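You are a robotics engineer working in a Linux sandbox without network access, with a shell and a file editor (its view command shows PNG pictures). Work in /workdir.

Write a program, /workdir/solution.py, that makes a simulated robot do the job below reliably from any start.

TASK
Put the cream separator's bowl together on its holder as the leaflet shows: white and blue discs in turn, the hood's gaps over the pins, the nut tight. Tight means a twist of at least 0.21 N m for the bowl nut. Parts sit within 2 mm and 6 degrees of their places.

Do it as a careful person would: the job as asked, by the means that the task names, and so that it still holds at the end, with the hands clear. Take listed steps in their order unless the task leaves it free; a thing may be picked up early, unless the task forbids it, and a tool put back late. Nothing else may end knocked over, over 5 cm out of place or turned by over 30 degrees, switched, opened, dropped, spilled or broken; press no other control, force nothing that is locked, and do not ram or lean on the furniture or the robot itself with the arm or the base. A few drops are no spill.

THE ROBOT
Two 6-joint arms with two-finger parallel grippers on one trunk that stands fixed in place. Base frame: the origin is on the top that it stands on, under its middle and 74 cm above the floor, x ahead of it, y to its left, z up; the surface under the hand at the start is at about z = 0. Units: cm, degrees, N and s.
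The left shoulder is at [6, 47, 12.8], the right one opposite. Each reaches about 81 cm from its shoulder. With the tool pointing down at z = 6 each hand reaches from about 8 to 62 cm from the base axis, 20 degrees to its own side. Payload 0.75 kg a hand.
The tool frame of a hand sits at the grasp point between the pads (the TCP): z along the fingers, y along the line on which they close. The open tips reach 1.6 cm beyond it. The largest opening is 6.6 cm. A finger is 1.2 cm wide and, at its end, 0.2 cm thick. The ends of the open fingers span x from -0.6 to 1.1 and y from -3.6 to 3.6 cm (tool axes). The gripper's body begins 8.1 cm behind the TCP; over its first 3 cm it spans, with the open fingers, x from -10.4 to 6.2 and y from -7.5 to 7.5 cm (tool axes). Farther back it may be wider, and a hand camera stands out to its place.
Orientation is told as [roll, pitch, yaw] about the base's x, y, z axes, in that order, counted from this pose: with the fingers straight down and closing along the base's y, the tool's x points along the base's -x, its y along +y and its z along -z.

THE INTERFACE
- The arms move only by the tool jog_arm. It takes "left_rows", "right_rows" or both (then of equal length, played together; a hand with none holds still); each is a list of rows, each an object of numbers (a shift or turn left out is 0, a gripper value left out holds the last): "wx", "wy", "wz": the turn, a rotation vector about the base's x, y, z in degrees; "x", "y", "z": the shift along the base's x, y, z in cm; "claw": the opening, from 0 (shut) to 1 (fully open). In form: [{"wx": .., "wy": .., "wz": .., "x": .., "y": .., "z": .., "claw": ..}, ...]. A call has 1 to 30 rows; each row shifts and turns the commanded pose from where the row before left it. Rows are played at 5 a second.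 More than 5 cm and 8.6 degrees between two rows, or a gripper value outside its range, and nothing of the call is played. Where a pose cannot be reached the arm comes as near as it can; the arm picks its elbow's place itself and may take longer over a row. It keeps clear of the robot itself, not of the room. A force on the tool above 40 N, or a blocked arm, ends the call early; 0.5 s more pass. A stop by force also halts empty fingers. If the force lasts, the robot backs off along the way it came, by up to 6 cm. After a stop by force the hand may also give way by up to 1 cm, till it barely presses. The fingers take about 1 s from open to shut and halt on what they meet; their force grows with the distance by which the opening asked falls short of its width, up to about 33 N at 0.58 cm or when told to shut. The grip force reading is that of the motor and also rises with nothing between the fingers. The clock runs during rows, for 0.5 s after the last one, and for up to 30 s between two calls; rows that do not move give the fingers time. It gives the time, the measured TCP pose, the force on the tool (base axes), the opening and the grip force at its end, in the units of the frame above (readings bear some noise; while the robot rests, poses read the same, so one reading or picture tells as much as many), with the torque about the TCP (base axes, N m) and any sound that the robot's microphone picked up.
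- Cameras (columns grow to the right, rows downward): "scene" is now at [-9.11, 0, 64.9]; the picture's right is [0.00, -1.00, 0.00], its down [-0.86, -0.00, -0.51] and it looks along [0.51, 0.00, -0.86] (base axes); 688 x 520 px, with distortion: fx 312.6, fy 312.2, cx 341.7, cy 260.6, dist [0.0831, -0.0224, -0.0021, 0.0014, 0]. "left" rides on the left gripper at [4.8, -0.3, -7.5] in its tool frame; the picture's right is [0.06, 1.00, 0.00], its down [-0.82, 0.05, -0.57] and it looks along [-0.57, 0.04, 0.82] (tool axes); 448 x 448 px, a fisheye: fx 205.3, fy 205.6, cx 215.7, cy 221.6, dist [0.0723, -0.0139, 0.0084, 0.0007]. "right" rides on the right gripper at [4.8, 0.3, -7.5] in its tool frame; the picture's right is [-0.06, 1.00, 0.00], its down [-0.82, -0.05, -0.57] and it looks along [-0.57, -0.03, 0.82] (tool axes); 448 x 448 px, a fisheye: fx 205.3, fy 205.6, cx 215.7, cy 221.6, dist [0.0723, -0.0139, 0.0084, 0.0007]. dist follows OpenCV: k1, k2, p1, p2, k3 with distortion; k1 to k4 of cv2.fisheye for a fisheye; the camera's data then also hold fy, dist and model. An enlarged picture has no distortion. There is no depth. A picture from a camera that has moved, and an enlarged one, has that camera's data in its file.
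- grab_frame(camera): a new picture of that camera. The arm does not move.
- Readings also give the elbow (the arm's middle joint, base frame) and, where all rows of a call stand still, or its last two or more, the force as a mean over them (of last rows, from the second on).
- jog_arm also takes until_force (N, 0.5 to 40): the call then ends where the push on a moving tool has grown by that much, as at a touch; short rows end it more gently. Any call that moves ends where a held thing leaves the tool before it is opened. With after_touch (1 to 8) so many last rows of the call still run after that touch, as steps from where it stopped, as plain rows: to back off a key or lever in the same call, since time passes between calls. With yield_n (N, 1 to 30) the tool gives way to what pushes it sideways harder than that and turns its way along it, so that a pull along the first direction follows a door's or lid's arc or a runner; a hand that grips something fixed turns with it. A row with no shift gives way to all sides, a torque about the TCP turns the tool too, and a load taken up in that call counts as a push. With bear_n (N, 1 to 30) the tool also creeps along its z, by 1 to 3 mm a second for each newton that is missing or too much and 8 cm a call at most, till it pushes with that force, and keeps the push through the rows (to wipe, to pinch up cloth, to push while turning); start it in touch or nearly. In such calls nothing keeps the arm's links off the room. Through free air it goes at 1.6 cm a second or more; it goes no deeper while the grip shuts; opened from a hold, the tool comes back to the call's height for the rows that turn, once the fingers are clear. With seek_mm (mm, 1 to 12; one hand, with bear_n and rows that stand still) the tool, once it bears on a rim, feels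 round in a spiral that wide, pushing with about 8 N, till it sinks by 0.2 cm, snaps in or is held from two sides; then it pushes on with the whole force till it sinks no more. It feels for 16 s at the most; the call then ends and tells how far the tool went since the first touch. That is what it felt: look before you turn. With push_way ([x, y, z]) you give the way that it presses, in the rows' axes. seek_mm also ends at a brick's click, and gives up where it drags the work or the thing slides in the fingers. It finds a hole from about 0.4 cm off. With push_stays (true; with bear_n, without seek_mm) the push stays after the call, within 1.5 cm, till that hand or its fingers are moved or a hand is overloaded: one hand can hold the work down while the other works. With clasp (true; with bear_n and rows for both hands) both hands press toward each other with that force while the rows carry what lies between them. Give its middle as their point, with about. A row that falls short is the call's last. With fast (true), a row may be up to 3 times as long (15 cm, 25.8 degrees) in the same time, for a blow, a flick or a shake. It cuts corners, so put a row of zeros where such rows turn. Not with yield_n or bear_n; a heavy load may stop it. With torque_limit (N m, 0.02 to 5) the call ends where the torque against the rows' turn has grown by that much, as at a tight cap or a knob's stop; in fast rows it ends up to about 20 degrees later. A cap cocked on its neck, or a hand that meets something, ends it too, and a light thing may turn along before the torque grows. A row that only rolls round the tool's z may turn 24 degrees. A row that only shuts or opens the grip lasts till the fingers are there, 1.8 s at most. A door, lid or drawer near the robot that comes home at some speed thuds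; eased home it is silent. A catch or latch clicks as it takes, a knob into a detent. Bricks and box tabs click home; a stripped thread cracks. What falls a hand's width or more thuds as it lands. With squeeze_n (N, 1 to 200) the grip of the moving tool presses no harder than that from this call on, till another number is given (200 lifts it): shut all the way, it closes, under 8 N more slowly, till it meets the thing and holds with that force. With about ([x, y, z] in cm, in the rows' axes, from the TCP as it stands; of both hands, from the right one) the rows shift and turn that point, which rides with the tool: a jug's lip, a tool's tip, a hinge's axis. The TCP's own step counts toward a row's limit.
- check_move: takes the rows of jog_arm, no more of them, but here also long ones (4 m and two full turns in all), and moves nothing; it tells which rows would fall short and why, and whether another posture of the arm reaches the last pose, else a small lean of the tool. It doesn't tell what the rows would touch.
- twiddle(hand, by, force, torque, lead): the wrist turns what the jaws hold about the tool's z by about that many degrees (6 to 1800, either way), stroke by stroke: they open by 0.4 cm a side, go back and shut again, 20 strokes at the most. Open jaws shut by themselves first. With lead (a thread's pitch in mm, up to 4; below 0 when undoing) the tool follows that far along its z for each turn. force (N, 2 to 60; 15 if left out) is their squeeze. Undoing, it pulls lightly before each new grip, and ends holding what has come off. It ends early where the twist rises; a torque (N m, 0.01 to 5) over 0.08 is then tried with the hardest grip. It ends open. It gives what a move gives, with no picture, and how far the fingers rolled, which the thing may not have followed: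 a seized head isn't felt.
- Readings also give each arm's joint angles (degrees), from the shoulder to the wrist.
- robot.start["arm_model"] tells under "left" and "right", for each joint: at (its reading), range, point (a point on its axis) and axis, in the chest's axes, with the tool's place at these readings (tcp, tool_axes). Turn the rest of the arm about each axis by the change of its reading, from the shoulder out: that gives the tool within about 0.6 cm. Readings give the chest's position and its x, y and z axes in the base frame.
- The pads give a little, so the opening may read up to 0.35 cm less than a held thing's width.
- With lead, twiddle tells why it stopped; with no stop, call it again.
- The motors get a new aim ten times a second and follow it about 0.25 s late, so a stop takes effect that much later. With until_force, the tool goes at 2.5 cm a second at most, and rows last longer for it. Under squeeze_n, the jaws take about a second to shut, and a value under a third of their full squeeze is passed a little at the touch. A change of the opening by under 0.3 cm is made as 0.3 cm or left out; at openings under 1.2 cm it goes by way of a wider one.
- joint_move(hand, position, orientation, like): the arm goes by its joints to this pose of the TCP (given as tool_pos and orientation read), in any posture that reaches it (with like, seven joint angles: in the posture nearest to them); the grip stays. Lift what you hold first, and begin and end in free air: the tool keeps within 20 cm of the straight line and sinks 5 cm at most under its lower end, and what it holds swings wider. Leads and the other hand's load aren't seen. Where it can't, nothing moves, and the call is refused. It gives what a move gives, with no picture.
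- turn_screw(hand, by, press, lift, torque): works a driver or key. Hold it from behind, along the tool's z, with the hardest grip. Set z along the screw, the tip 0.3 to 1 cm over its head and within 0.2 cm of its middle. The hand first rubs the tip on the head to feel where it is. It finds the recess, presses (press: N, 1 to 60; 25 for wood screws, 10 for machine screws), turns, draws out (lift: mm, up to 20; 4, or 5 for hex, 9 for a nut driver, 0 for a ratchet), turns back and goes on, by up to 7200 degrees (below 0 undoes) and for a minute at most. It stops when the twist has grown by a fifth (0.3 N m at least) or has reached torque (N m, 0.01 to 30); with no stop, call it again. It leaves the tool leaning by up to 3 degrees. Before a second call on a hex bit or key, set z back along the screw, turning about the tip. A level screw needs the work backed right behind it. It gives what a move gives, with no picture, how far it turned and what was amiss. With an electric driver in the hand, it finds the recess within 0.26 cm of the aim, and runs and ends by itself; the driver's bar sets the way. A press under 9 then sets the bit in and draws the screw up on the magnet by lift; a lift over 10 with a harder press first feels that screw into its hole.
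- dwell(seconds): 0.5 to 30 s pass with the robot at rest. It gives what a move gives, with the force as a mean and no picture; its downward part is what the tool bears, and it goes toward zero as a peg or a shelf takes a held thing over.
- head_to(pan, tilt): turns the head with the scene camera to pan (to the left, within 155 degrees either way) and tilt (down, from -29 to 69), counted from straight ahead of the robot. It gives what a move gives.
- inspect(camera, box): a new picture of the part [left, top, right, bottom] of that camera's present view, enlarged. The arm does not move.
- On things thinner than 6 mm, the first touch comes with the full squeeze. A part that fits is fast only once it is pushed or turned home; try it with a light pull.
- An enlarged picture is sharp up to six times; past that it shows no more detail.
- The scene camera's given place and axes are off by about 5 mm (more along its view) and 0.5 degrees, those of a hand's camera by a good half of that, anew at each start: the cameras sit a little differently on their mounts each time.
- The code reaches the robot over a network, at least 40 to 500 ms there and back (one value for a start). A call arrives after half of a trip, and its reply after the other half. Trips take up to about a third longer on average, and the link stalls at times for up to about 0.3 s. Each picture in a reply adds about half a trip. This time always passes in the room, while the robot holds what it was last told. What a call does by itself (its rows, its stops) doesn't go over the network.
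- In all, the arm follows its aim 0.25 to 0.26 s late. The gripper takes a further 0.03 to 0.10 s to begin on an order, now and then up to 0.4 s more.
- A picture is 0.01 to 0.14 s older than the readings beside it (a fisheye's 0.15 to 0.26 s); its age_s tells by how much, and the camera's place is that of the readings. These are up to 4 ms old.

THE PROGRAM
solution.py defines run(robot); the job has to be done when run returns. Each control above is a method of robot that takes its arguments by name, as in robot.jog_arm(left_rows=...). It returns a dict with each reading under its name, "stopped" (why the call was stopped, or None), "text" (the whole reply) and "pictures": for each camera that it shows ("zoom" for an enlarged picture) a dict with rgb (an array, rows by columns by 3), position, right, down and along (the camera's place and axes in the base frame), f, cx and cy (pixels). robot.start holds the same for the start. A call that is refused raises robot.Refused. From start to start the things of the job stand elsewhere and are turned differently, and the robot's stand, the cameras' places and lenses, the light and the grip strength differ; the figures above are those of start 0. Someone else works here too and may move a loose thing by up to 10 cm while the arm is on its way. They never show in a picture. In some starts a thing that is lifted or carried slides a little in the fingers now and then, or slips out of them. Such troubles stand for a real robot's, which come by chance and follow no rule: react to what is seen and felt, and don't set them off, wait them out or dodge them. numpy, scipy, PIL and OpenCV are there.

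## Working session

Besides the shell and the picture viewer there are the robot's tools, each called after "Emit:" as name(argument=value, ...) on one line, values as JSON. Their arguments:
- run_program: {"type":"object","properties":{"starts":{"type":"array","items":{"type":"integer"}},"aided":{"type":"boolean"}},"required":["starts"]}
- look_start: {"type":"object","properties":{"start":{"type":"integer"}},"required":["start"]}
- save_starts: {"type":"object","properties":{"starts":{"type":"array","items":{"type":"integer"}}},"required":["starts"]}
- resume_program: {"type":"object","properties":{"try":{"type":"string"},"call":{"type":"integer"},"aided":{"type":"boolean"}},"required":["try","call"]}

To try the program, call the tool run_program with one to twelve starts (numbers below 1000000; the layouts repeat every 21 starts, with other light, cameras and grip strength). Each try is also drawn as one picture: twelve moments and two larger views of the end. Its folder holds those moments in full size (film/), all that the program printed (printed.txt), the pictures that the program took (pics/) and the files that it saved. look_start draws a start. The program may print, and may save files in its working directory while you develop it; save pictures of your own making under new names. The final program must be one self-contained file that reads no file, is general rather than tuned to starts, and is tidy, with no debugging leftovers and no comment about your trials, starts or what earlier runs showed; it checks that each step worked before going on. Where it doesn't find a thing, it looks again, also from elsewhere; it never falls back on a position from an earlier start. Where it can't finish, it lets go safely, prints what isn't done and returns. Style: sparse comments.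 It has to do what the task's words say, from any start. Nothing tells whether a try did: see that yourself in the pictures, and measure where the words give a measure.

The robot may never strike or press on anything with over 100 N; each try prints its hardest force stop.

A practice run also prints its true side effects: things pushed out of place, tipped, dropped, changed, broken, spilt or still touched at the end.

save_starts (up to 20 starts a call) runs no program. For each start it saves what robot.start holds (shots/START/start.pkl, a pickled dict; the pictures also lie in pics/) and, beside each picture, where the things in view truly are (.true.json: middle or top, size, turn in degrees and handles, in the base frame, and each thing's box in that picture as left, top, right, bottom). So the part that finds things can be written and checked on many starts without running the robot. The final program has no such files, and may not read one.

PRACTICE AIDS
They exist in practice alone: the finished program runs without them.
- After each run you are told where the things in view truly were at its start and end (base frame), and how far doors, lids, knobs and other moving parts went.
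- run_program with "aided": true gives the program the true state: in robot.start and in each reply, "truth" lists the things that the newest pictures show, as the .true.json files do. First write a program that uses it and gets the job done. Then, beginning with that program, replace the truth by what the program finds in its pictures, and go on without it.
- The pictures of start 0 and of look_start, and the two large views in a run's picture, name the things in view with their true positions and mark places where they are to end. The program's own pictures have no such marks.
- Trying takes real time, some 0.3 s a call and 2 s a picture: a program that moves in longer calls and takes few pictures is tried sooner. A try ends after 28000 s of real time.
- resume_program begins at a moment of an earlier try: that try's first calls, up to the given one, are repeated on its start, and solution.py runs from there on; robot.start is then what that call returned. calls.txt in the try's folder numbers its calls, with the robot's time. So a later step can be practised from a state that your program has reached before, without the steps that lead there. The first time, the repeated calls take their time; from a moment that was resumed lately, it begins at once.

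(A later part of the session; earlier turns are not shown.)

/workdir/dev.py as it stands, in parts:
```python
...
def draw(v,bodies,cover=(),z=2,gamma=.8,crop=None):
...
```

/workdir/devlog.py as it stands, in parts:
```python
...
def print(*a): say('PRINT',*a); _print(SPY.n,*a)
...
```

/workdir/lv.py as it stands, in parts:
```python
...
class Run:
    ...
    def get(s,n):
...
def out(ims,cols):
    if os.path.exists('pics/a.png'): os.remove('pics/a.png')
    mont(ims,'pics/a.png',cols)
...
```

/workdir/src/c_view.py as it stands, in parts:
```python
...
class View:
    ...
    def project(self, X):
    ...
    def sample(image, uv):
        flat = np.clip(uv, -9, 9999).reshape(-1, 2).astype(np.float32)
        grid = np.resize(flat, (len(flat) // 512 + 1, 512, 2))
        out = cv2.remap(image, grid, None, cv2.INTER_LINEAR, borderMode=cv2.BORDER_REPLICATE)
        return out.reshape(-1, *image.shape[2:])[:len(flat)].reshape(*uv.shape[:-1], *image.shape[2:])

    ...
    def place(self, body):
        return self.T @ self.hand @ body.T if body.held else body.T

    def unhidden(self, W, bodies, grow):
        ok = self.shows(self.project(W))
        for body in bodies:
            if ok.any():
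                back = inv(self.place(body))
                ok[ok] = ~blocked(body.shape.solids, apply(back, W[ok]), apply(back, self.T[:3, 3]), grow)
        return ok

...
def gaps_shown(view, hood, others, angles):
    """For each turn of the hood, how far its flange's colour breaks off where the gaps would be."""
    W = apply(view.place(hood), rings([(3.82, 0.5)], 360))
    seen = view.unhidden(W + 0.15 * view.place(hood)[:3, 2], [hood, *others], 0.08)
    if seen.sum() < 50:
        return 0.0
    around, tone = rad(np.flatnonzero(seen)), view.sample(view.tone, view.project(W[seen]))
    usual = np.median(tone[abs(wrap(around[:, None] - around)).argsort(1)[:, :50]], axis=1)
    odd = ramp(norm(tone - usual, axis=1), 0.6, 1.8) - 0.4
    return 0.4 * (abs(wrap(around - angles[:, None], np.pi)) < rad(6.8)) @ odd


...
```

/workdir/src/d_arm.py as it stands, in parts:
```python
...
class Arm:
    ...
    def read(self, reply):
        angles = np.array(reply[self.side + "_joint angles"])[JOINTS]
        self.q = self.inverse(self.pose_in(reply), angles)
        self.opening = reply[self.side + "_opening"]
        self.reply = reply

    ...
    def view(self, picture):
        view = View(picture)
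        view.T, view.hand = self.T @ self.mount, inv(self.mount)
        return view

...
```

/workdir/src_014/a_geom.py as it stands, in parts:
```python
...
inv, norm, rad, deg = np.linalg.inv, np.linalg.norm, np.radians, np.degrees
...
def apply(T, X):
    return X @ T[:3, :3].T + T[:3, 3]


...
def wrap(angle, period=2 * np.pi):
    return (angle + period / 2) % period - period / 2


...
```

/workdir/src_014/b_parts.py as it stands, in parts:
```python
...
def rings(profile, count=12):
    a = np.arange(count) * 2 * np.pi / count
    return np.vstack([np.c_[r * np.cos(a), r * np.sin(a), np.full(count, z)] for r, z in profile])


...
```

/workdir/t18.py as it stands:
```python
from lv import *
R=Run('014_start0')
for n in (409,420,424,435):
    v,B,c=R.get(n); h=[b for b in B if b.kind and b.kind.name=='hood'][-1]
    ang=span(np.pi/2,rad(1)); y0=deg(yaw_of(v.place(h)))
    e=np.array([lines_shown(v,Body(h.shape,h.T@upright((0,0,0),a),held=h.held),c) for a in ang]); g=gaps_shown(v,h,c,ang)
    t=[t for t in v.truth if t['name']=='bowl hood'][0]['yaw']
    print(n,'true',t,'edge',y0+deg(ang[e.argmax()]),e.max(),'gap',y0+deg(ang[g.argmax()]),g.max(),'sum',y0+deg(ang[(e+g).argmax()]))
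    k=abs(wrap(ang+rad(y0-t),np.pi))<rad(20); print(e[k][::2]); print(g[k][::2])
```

```bash
cd /workdir && python3 - <<'E'
p='src/c_view.py'; s=open(p).read()
s=s.replace('''    seen = view.unhidden(W + 0.15 * view.place(hood)[:3, 2], [hood, *others], 0.08)''','''    seen = view.unhidden(W + 0.05 * view.place(hood)[:3, 2], [hood, *others], 0.1)''')
s=s.replace('''    return 0.4 * (abs(wrap(around - angles[:, None], np.pi)) < rad(6.8)) @ odd
''','''    off = deg(abs(wrap(around - angles[:, None], np.pi)))
    return 0.3 * np.select([off < 6.8, off < 11], [1, -1.5]) @ odd
''')
open(p,'w').write(s)
E
python3 t18.py
```

```text
409 true 53.0 edge 52.75210386243824 0.40753652042147154 gap 51.75210386243824 1.2458437353372573 sum 51.75210386243824
[-0.19 -0.23 -0.07  0.18 -0.09 -0.37 -0.51 -0.25 -0.86 -0.05  0.31 -0.73 -0.6  -0.87 -0.23 -0.48 -0.02  0.1  -0.23 -0.15]
[ 0.07 -0.38 -1.28 -1.08  0.05  0.29  0.54  0.78  1.02  1.25  0.29 -0.17  0.33  0.42  0.19 -0.05 -0.29 -0.53 -0.76 -0.58]
420 true 53.0 edge 53.759932188535004 0.3828027996485243 gap 62.759932188535004 1.841335766762495 sum 62.759932188535004
[-0.09 -0.08 -0.29  0.01 -0.11 -0.12 -0.37 -0.18 -0.28 -0.42  0.38 -0.05 -0.13 -0.04  0.01 -0.07 -0.08  0.29 -0.04 -0.03]
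[-0.65 -0.66 -0.42 -0.    0.24  0.48  0.54  0.02 -0.8  -0.67 -0.31  0.3   0.96  1.38  1.65  1.6   1.01  0.02 -0.58 -0.94]
424 true 75.0 edge 89.55941963825104 0.21305520735378874 gap 77.55941963825104 1.5587111189961431 sum 76.55941963825104
[-0.04 -0.09 -0.16 -0.07 -0.36 -0.76 -0.33 -0.46 -0.22 -0.13  0.09 -0.7  -0.67 -0.04 -0.01 -0.19 -0.19  0.21 -0.15 -0.07]
[-0.06 -0.05  0.19  0.41  0.35  0.26  0.09 -0.37 -0.91 -0.37  0.81  1.56  1.38  1.14  0.9   0.21 -0.93 -2.07 -1.47 -0.57]
435 true 75.0 edge 89.52304926530142 0.22902156165873075 gap 76.52304926530142 1.6200000464916227 sum 75.52304926530142
[-0.08 -0.05 -0.05 -0.29 -0.51 -0.28 -0.2  -0.39 -0.18 -0.14  0.1  -0.56 -0.8  -0.08  0.   -0.03 -0.22  0.23 -0.06 -0.09]
[-0.48 -0.84 -0.6  -0.18  0.06  0.3   0.36  0.06 -0.54 -0.09  0.99  1.5   1.23  0.91  0.69  0.09 -1.02 -2.07 -1.17 -0.27]
```

```bash
cd /workdir && cat > t18b.py <<'E'
from lv import *
R=Run('014_start0'); ims=[]
for n in (409,420,424):
    v,B,c=R.get(n); h=[b for b in B if b.kind and b.kind.name=='hood'][-1]
    W = apply(v.place(h), rings([(3.82, 0.5)], 360)); seen = v.unhidden(W + 0.05 * v.place(h)[:3, 2], [h, *c], 0.1)
    around, tone = rad(np.flatnonzero(seen)), v.sample(v.tone, v.project(W[seen]))
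    usual = np.median(tone[abs(wrap(around[:, None] - around)).argsort(1)[:, :50]], axis=1); d=norm(tone-usual,axis=1)
    im=draw(v,[],c,z=1.2)
    for u,e in zip(v.project(W[seen]),d): cv2.circle(im,tuple((u*1.2).astype(int)),1,(0,0,255) if e>1.2 else (0,255,0),-1)
    ims.append(im); print(n,v.rgb.shape,seen.sum(),d.round(1))
out(ims,3)
E
python3 t18b.py
```

```text
409 (448, 448, 3) 167 [1.1 1.  0.8 0.7 0.6 0.6 0.6 0.5 0.3 0.3 0.2 0.1 0.1 0.1 0.1 0.2 0.2 0.1 0.1 0.2 0.3 0.3 0.2 0.3 0.2 0.1 0.  0.1 0.2 0.1 0.1 0.1 0.  0.  0.1 0.1 0.1 0.1 0.  0.1 0.1 0.
 0.1 0.  0.  0.1 0.  0.  0.1 0.1 0.1 0.1 0.  0.  0.  0.  0.1 0.  0.1 0.1 0.  0.  0.2 0.  0.1 0.3 0.4 0.6 0.7 0.8 0.7 0.8 0.8 0.6 0.9 0.8 0.8 0.7 0.6 0.5 0.4 0.4 0.4 0.3
 0.3 0.2 0.1 0.1 0.1 0.  0.  0.1 0.  0.  0.  0.  0.1 0.1 0.  0.  0.3 0.1 0.1 0.  0.1 0.1 0.1 0.1 0.1 0.1 0.1 0.1 0.1 0.1 0.1 0.1 0.1 0.  0.1 0.1 0.1 0.  0.1 0.1 0.1 0.
 0.1 0.1 0.1 0.1 0.  0.  0.1 0.1 0.  0.  0.1 0.  0.  0.1 0.1 0.1 0.  0.1 0.2 0.4 0.3 0.5 0.5 0.5 0.6 0.5 0.6 0.5 0.5 0.6 0.4 0.4 0.5 0.3 0.3 0.2 0.1 0.2 1.9 6.3 6.4]
420 (448, 448, 3) 166 [1.3 1.2 1.1 1.1 1.  0.8 0.6 0.4 0.4 0.3 0.1 0.  0.1 0.  0.  0.1 0.2 0.1 0.2 0.1 0.1 0.  0.  0.1 0.1 0.1 0.3 0.1 0.1 0.1 0.1 0.1 0.2 0.2 0.1 0.1 0.1 0.1 0.1 0.2 0.  0.1
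 0.2 0.2 0.2 0.2 0.2 0.2 0.4 0.3 0.5 0.5 0.4 0.3 0.2 0.2 0.2 0.1 0.1 0.  0.1 0.  0.3 0.3 0.3 0.3 0.4 0.5 0.4 0.4 0.  0.  0.  0.3 0.4 0.6 0.7 0.7 0.7 0.7 0.7 0.6 0.7 0.6
 0.5 0.5 0.4 0.5 0.2 0.2 0.1 0.  0.  0.  0.  0.  0.  0.  0.  0.1 0.1 0.  0.  0.  0.1 0.  0.  0.  0.  0.  0.  0.1 0.1 0.1 0.2 0.2 0.4 0.3 0.3 0.3 0.3 0.3 0.2 0.  0.1 0.1
 0.1 0.1 0.1 0.1 0.  0.1 0.1 0.2 0.2 0.2 0.1 0.1 0.  0.  0.1 0.2 0.2 0.3 0.3 0.3 0.4 0.5 0.4 0.5 0.5 0.6 0.8 0.8 1.  5.5 5.3 5.2 5.5 4.4 1.8 1.8 1.7 1.6 1.4 1.3]
424 (448, 448, 3) 166 [0.4 0.5 0.5 0.6 0.5 0.5 0.4 0.3 0.3 0.2 0.2 0.2 0.1 0.  0.  0.  0.  0.  0.  0.  0.1 0.1 0.  0.  0.1 0.1 0.2 0.1 0.  0.1 0.1 0.  0.1 0.1 0.  0.1 0.1 0.  0.1 0.3 0.2 0.4
 0.5 0.5 0.5 0.4 0.5 0.3 0.2 0.2 0.3 0.3 0.  0.  0.  0.1 0.  0.1 0.1 0.2 0.2 0.2 0.1 0.1 0.1 0.1 0.2 0.2 0.3 0.3 0.2 0.3 0.3 0.2 0.3 0.5 0.4 0.3 0.5 0.4 0.3 0.2 0.2 0.1
 0.2 0.3 0.3 0.4 0.3 0.3 0.2 0.3 0.3 0.2 0.  0.1 0.  0.  0.2 0.1 0.2 0.3 0.2 0.2 0.2 0.3 0.2 0.1 0.2 0.2 0.  0.  0.  0.  0.  0.1 0.1 0.  0.2 0.2 0.2 0.2 0.3 0.3 0.3 0.3
 0.3 0.2 0.2 0.2 0.2 0.1 0.2 0.1 0.1 0.2 0.2 0.2 0.2 0.1 0.3 0.4 0.4 0.6 0.7 0.8 0.8 0.8 0.9 0.9 0.9 1.1 1.  0.8 1.  4.6 4.4 4.3 4.9 3.9 1.  0.7 0.6 0.6 0.5 0.4]
```

View /workdir/pics/a.png

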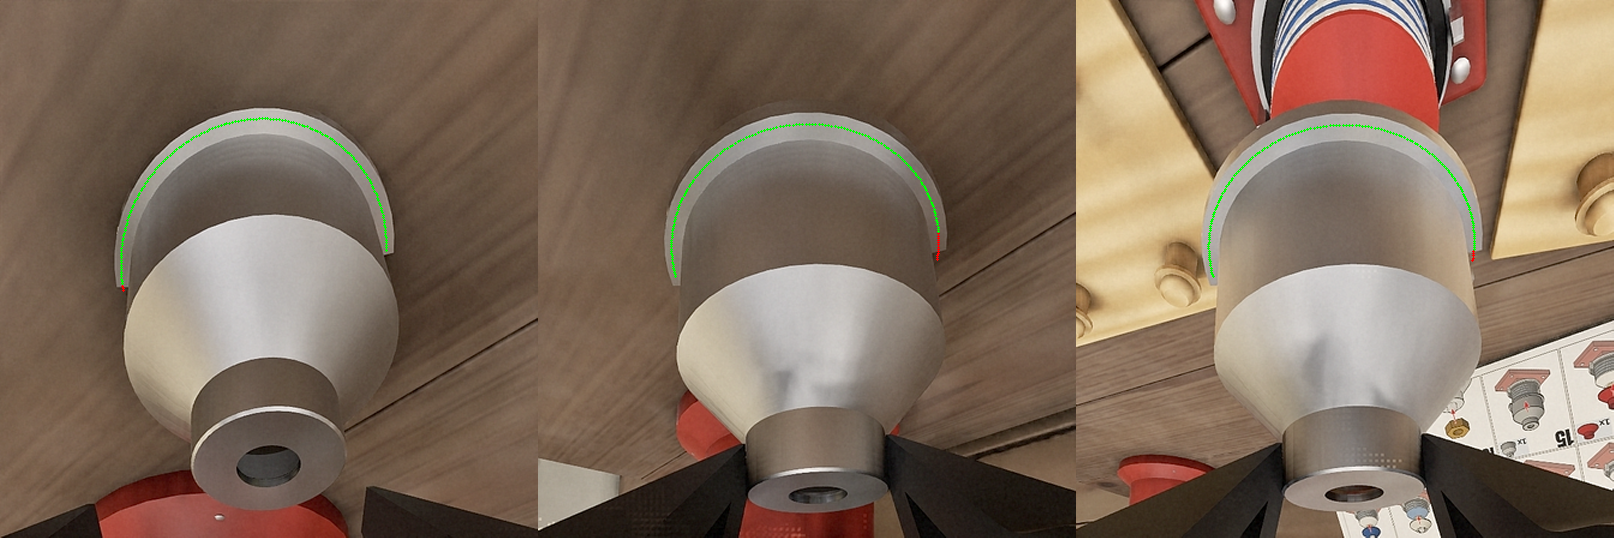

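```bash
cd /workdir && sed -i 's/rings(\[(3.82, 0.5)\], 360)/rings([(3.88, 0.5)], 360)/; s/W + 0.05 \* view.place(hood)\[:3, 2\], \[hood, \*others\], 0.1)/W + 0.05 * view.place(hood)[:3, 2], [hood, *others], 0.06)/; s/ramp(norm(tone - usual, axis=1), 0.6, 1.8)/ramp(norm(tone - usual, axis=1), 1.5, 3)/' src/c_view.py && python3 t18.py; cat sc.py
```

```text
409 true 53.0 edge 52.75210386243824 0.40753652042147154 gap 53.75210386243824 2.5732969745993612 sum 53.75210386243824
[-0.19 -0.23 -0.07  0.18 -0.09 -0.37 -0.51 -0.25 -0.86 -0.05  0.31 -0.73 -0.6  -0.87 -0.23 -0.48 -0.02  0.1  -0.23 -0.15]
[ 0.06  0.02 -0.88 -1.9  -1.3  -0.16  0.98  0.95  0.65  1.7   2.57  1.07 -0.12 -0.27  0.03  0.06 -1.08 -1.47 -0.57 -0.12]
420 true 53.0 edge 53.759932188535004 0.3828027996485243 gap 54.759932188535004 2.6100000768899916 sum 54.759932188535004
[-0.09 -0.08 -0.29  0.01 -0.11 -0.12 -0.37 -0.18 -0.28 -0.42  0.38 -0.05 -0.13 -0.04  0.01 -0.07 -0.08  0.29 -0.04 -0.03]
[-0.12 -0.12 -0.75 -0.93 -0.51 -0.81 -0.84 -0.24  0.36  1.41  2.16  2.31  2.16  1.02 -0.12 -0.99 -1.32 -2.19 -1.29 -0.39]
424 true 75.0 edge 89.55941963825104 0.21305520735378874 gap 76.55941963825104 3.0600000903010365 sum 76.55941963825104
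[-0.04 -0.09 -0.16 -0.07 -0.36 -0.76 -0.33 -0.46 -0.22 -0.13  0.09 -0.7  -0.67 -0.04 -0.01 -0.19 -0.19  0.21 -0.15 -0.07]
[-0.12 -0.12 -0.3  -0.48 -0.81 -1.11 -1.14 -0.54  0.06  1.11  2.61  2.76  2.16  1.02 -0.12 -0.99 -1.32 -2.19 -1.29 -0.39]
435 true 75.0 edge 89.52304926530142 0.22902156165873075 gap 76.52304926530142 2.6100000768899916 sum 74.52304926530142
[-0.08 -0.05 -0.05 -0.29 -0.51 -0.28 -0.2  -0.39 -0.18 -0.14  0.1  -0.56 -0.8  -0.08  0.   -0.03 -0.22  0.23 -0.06 -0.09]
[-0.12 -0.12 -0.75 -0.93 -0.51 -0.81 -0.84 -0.24  0.36  1.41  2.16  2.31  2.16  1.02 -0.12 -0.99 -1.32 -2.19 -1.29 -0.39]
from dev import *
import os
def scene(n,run='011'):
    L=pickle.load(open(f'runs/{run}_start{n}/log.pkl','rb')); C=[l for l in L if l['tag']=='call' and l['name'] in('grab_frame','inspect')]
    V=[View(list(l['r']['pictures'].values())[0]) for l in C]
    T={}
    for l in C:
        for t in l['r']['truth']: T[t['name'],tuple(t['centre'])]=t
    return V,list(T.values())
def out(ims,cols):
    mont(ims,'pics/a.png',cols)
if os.path.exists('pics/a.png'): os.remove('pics/a.png')
STARTS=[2,3,5,6,7,9,10,11,15,16,17,18]
```

```bash
cd /workdir && cat > tt.py <<'E'
from lv import *
R=Run(sys.argv[1]); name=sys.argv[2]; last=None
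for n,l in R.calls.items():
    for t in l['r'].get('truth') or []:
        if t['name']==name and l['r']['pictures']:
            k=(t['centre'],t['tilt'],t['foot_top_z'],t['yaw'])
            if k!=last and n>=int(sys.argv[3]): print(n,k)
            last=k
E
python3 tt.py 014_start0 'sealing ring' 95; python3 tt.py 014_start0 'bowl base' 64;  python3 tt.py 014_start9 'sealing ring' 95 | head -20; python3 tt.py 014_start9 'bowl base' 50 | head -20; python3 lv.py 014_start0 3 1.2 -107 -102 -148
```

```text
96 ([26.5, -5.1, 5.1], 1, [4.9, 5.4], -36.0)
100 ([26.5, -4.9, 5.1], 0, [4.9, 5.3], -36.0)
102 ([26.6, -4.9, 3.9], 0, [3.7, 4.1], -36.0)
106 ([26.6, -4.9, 3.5], 2, [3.1, 3.9], -36.0)
144 ([26.5, -4.9, 3.4], 0, [3.2, 3.6], -36.0)
169 ([26.6, -5.0, 3.4], 1, [3.2, 3.7], -36.0)
173 ([26.7, -5.0, 3.4], 0, [3.2, 3.6], -36.0)
199 ([26.5, -4.9, 3.4], 0, [3.2, 3.6], -36.0)
203 ([26.6, -4.9, 3.4], 0, [3.2, 3.6], -36.0)
221 ([26.6, -4.9, 3.4], 0, [3.2, 3.6], -37.0)
455 ([26.7, -4.9, 3.5], 3, [3.0, 4.0], -37.0)
457 ([26.6, -4.9, 3.4], 0, [3.2, 3.6], -37.0)
467 ([26.7, -4.9, 3.4], 1, [3.2, 3.7], -36.0)
469 ([26.6, -4.9, 3.4], 0, [3.2, 3.6], -37.0)
475 ([26.7, -4.9, 3.5], 2, [3.1, 3.8], -37.0)
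477 ([26.6, -4.9, 3.4], 0, [3.2, 3.6], -37.0)
504 ([26.7, -4.9, 3.5], 2, [3.1, 3.8], -36.0)
506 ([26.6, -4.9, 3.4], 0, [3.2, 3.6], -37.0)
509 ([26.7, -4.9, 3.5], 3, [3.1, 3.9], -37.0)
511 ([26.6, -4.9, 3.4], 0, [3.2, 3.6], -37.0)
524 ([26.7, -4.9, 3.5], 2, [3.1, 3.8], -37.0)
526 ([26.6, -4.9, 3.4], 0, [3.2, 3.6], -37.0)
557 ([26.7, -4.9, 3.5], 3, [3.1, 3.9], -37.0)
559 ([26.6, -4.9, 3.4], 0, [3.2, 3.6], -37.0)
567 ([26.6, -4.9, 3.5], 1, [3.2, 3.8], -36.0)
569 ([26.6, -4.9, 3.4], 0, [3.2, 3.6], -37.0)
574 ([26.7, -4.9, 3.5], 2, [3.1, 3.8], -37.0)
576 ([26.6, -4.9, 3.4], 0, [3.2, 3.6], -37.0)
606 ([26.6, -4.9, 3.5], 1, [3.2, 3.8], -37.0)
608 ([26.6, -4.9, 3.4], 0, [3.2, 3.6], -37.0)
630 ([26.7, -4.9, 3.5], 2, [3.1, 3.8], -37.0)
632 ([26.6, -4.9, 3.4], 0, [3.2, 3.6], -37.0)
654 ([26.7, -4.9, 3.5], 2, [3.1, 3.8], -37.0)
656 ([26.6, -4.9, 3.4], 0, [3.2, 3.6], -37.0)
681 ([26.6, -4.9, 3.5], 1, [3.2, 3.7], -37.0)
683 ([26.6, -4.9, 3.4], 0, [3.2, 3.6], -37.0)
691 ([26.6, -4.9, 3.5], 1, [3.2, 3.8], -37.0)
693 ([26.6, -4.9, 3.4], 0, [3.2, 3.6], -37.0)
700 ([26.7, -4.9, 3.5], 2, [3.1, 3.9], -37.0)
702 ([26.6, -4.9, 3.4], 0, [3.2, 3.6], -37.0)
735 ([26.7, -4.9, 3.5], 2, [3.1, 3.8], -37.0)
737 ([26.6, -4.9, 3.4], 0, [3.2, 3.6], -37.0)
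745 ([26.6, -4.9, 3.4], 1, [3.2, 3.7], -37.0)
747 ([26.6, -4.9, 3.4], 0, [3.2, 3.6], -37.0)
752 ([26.7, -4.9, 3.5], 2, [3.1, 3.8], -37.0)
754 ([26.6, -4.9, 3.4], 0, [3.2, 3.6], -37.0)
64 ([26.4, -4.9, 8.5], 0, [3.2, 13.8], 89.0)
66 ([26.5, -5.1, 6.7], 0, [1.4, 12.0], 90.0)
70 ([26.4, -4.9, 6.7], 0, [1.4, 12.0], 90.0)
169 ([26.5, -5.0, 6.7], 1, [1.4, 12.1], 91.0)
173 ([26.6, -5.0, 6.7], 0, [1.4, 12.0], 90.0)
199 ([26.5, -5.0, 6.7], 0, [1.4, 12.0], 90.0)
203 ([26.6, -4.9, 6.7], 0, [1.4, 12.0], 90.0)
455 ([26.8, -4.9, 6.8], 3, [1.3, 12.3], 90.0)
457 ([26.6, -4.9, 6.7], 0, [1.4, 12.0], 90.0)
467 ([26.6, -4.9, 6.7], 1, [1.3, 12.2], 90.0)
469 ([26.6, -4.9, 6.7], 0, [1.4, 12.0], 90.0)
475 ([26.7, -4.9, 6.8], 2, [1.3, 12.2], 90.0)
477 ([26.6, -4.9, 6.7], 0, [1.4, 12.0], 90.0)
504 ([26.7, -4.8, 6.8], 2, [1.3, 12.2], 90.0)
506 ([26.6, -4.9, 6.7], 0, [1.4, 12.0], 90.0)
509 ([26.8, -4.9, 6.8], 3, [1.3, 12.3], 90.0)
511 ([26.6, -4.9, 6.7], 0, [1.4, 12.0], 90.0)
524 ([26.7, -4.9, 6.8], 2, [1.3, 12.2], 90.0)
526 ([26.6, -4.9, 6.7], 0, [1.4, 12.0], 90.0)
557 ([26.7, -4.9, 6.8], 3, [1.3, 12.3], 90.0)
559 ([26.6, -4.9, 6.7], 0, [1.4, 12.0], 90.0)
567 ([26.6, -4.8, 6.8], 1, [1.3, 12.2], 90.0)
569 ([26.6, -4.9, 6.7], 0, [1.4, 12.0], 90.0)
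574 ([26.7, -4.9, 6.8], 2, [1.3, 12.2], 90.0)
576 ([26.6, -4.9, 6.7], 0, [1.4, 12.0], 90.0)
606 ([26.6, -4.8, 6.8], 1, [1.3, 12.2], 90.0)
608 ([26.6, -4.9, 6.7], 0, [1.4, 12.0], 90.0)
630 ([26.7, -4.9, 6.8], 2, [1.3, 12.2], 90.0)
632 ([26.6, -4.9, 6.7], 0, [1.4, 12.0], 90.0)
654 ([26.7, -4.9, 6.8], 2, [1.3, 12.2], 90.0)
656 ([26.6, -4.9, 6.7], 0, [1.4, 12.0], 90.0)
681 ([26.6, -4.8, 6.8], 1, [1.3, 12.2], 90.0)
683 ([26.6, -4.9, 6.7], 0, [1.4, 12.0], 90.0)
691 ([26.6, -4.8, 6.8], 1, [1.3, 12.2], 90.0)
693 ([26.6, -4.9, 6.7], 0, [1.4, 12.0], 90.0)
700 ([26.7, -4.9, 6.8], 2, [1.3, 12.3], 90.0)
702 ([26.6, -4.9, 6.7], 0, [1.4, 12.0], 90.0)
735 ([26.7, -4.9, 6.8], 2, [1.3, 12.2], 90.0)
737 ([26.6, -4.9, 6.7], 0, [1.4, 12.0], 90.0)
745 ([26.6, -4.9, 6.7], 1, [1.3, 12.2], 90.0)
747 ([26.6, -4.9, 6.7], 0, [1.4, 12.0], 90.0)
752 ([26.7, -4.9, 6.8], 2, [1.3, 12.2], 90.0)
754 ([26.6, -4.9, 6.7], 0, [1.4, 12.0], 90.0)
96 ([21.4, -10.1, 5.0], 1, [4.7, 5.2], -32.0)
100 ([21.5, -10.1, 5.0], 0, [4.8, 5.2], -32.0)
102 ([21.4, -10.1, 4.0], 0, [3.7, 4.2], -32.0)
106 ([21.5, -10.1, 3.4], 0, [3.2, 3.6], -31.0)
55 ([21.5, -9.9, 8.5], 0, [3.2, 13.9], -90.0)
59 ([21.5, -10.0, 8.6], 1, [3.2, 14.0], -90.0)
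61 ([21.5, -10.0, 6.7], 0, [1.4, 12.0], -87.0)
```

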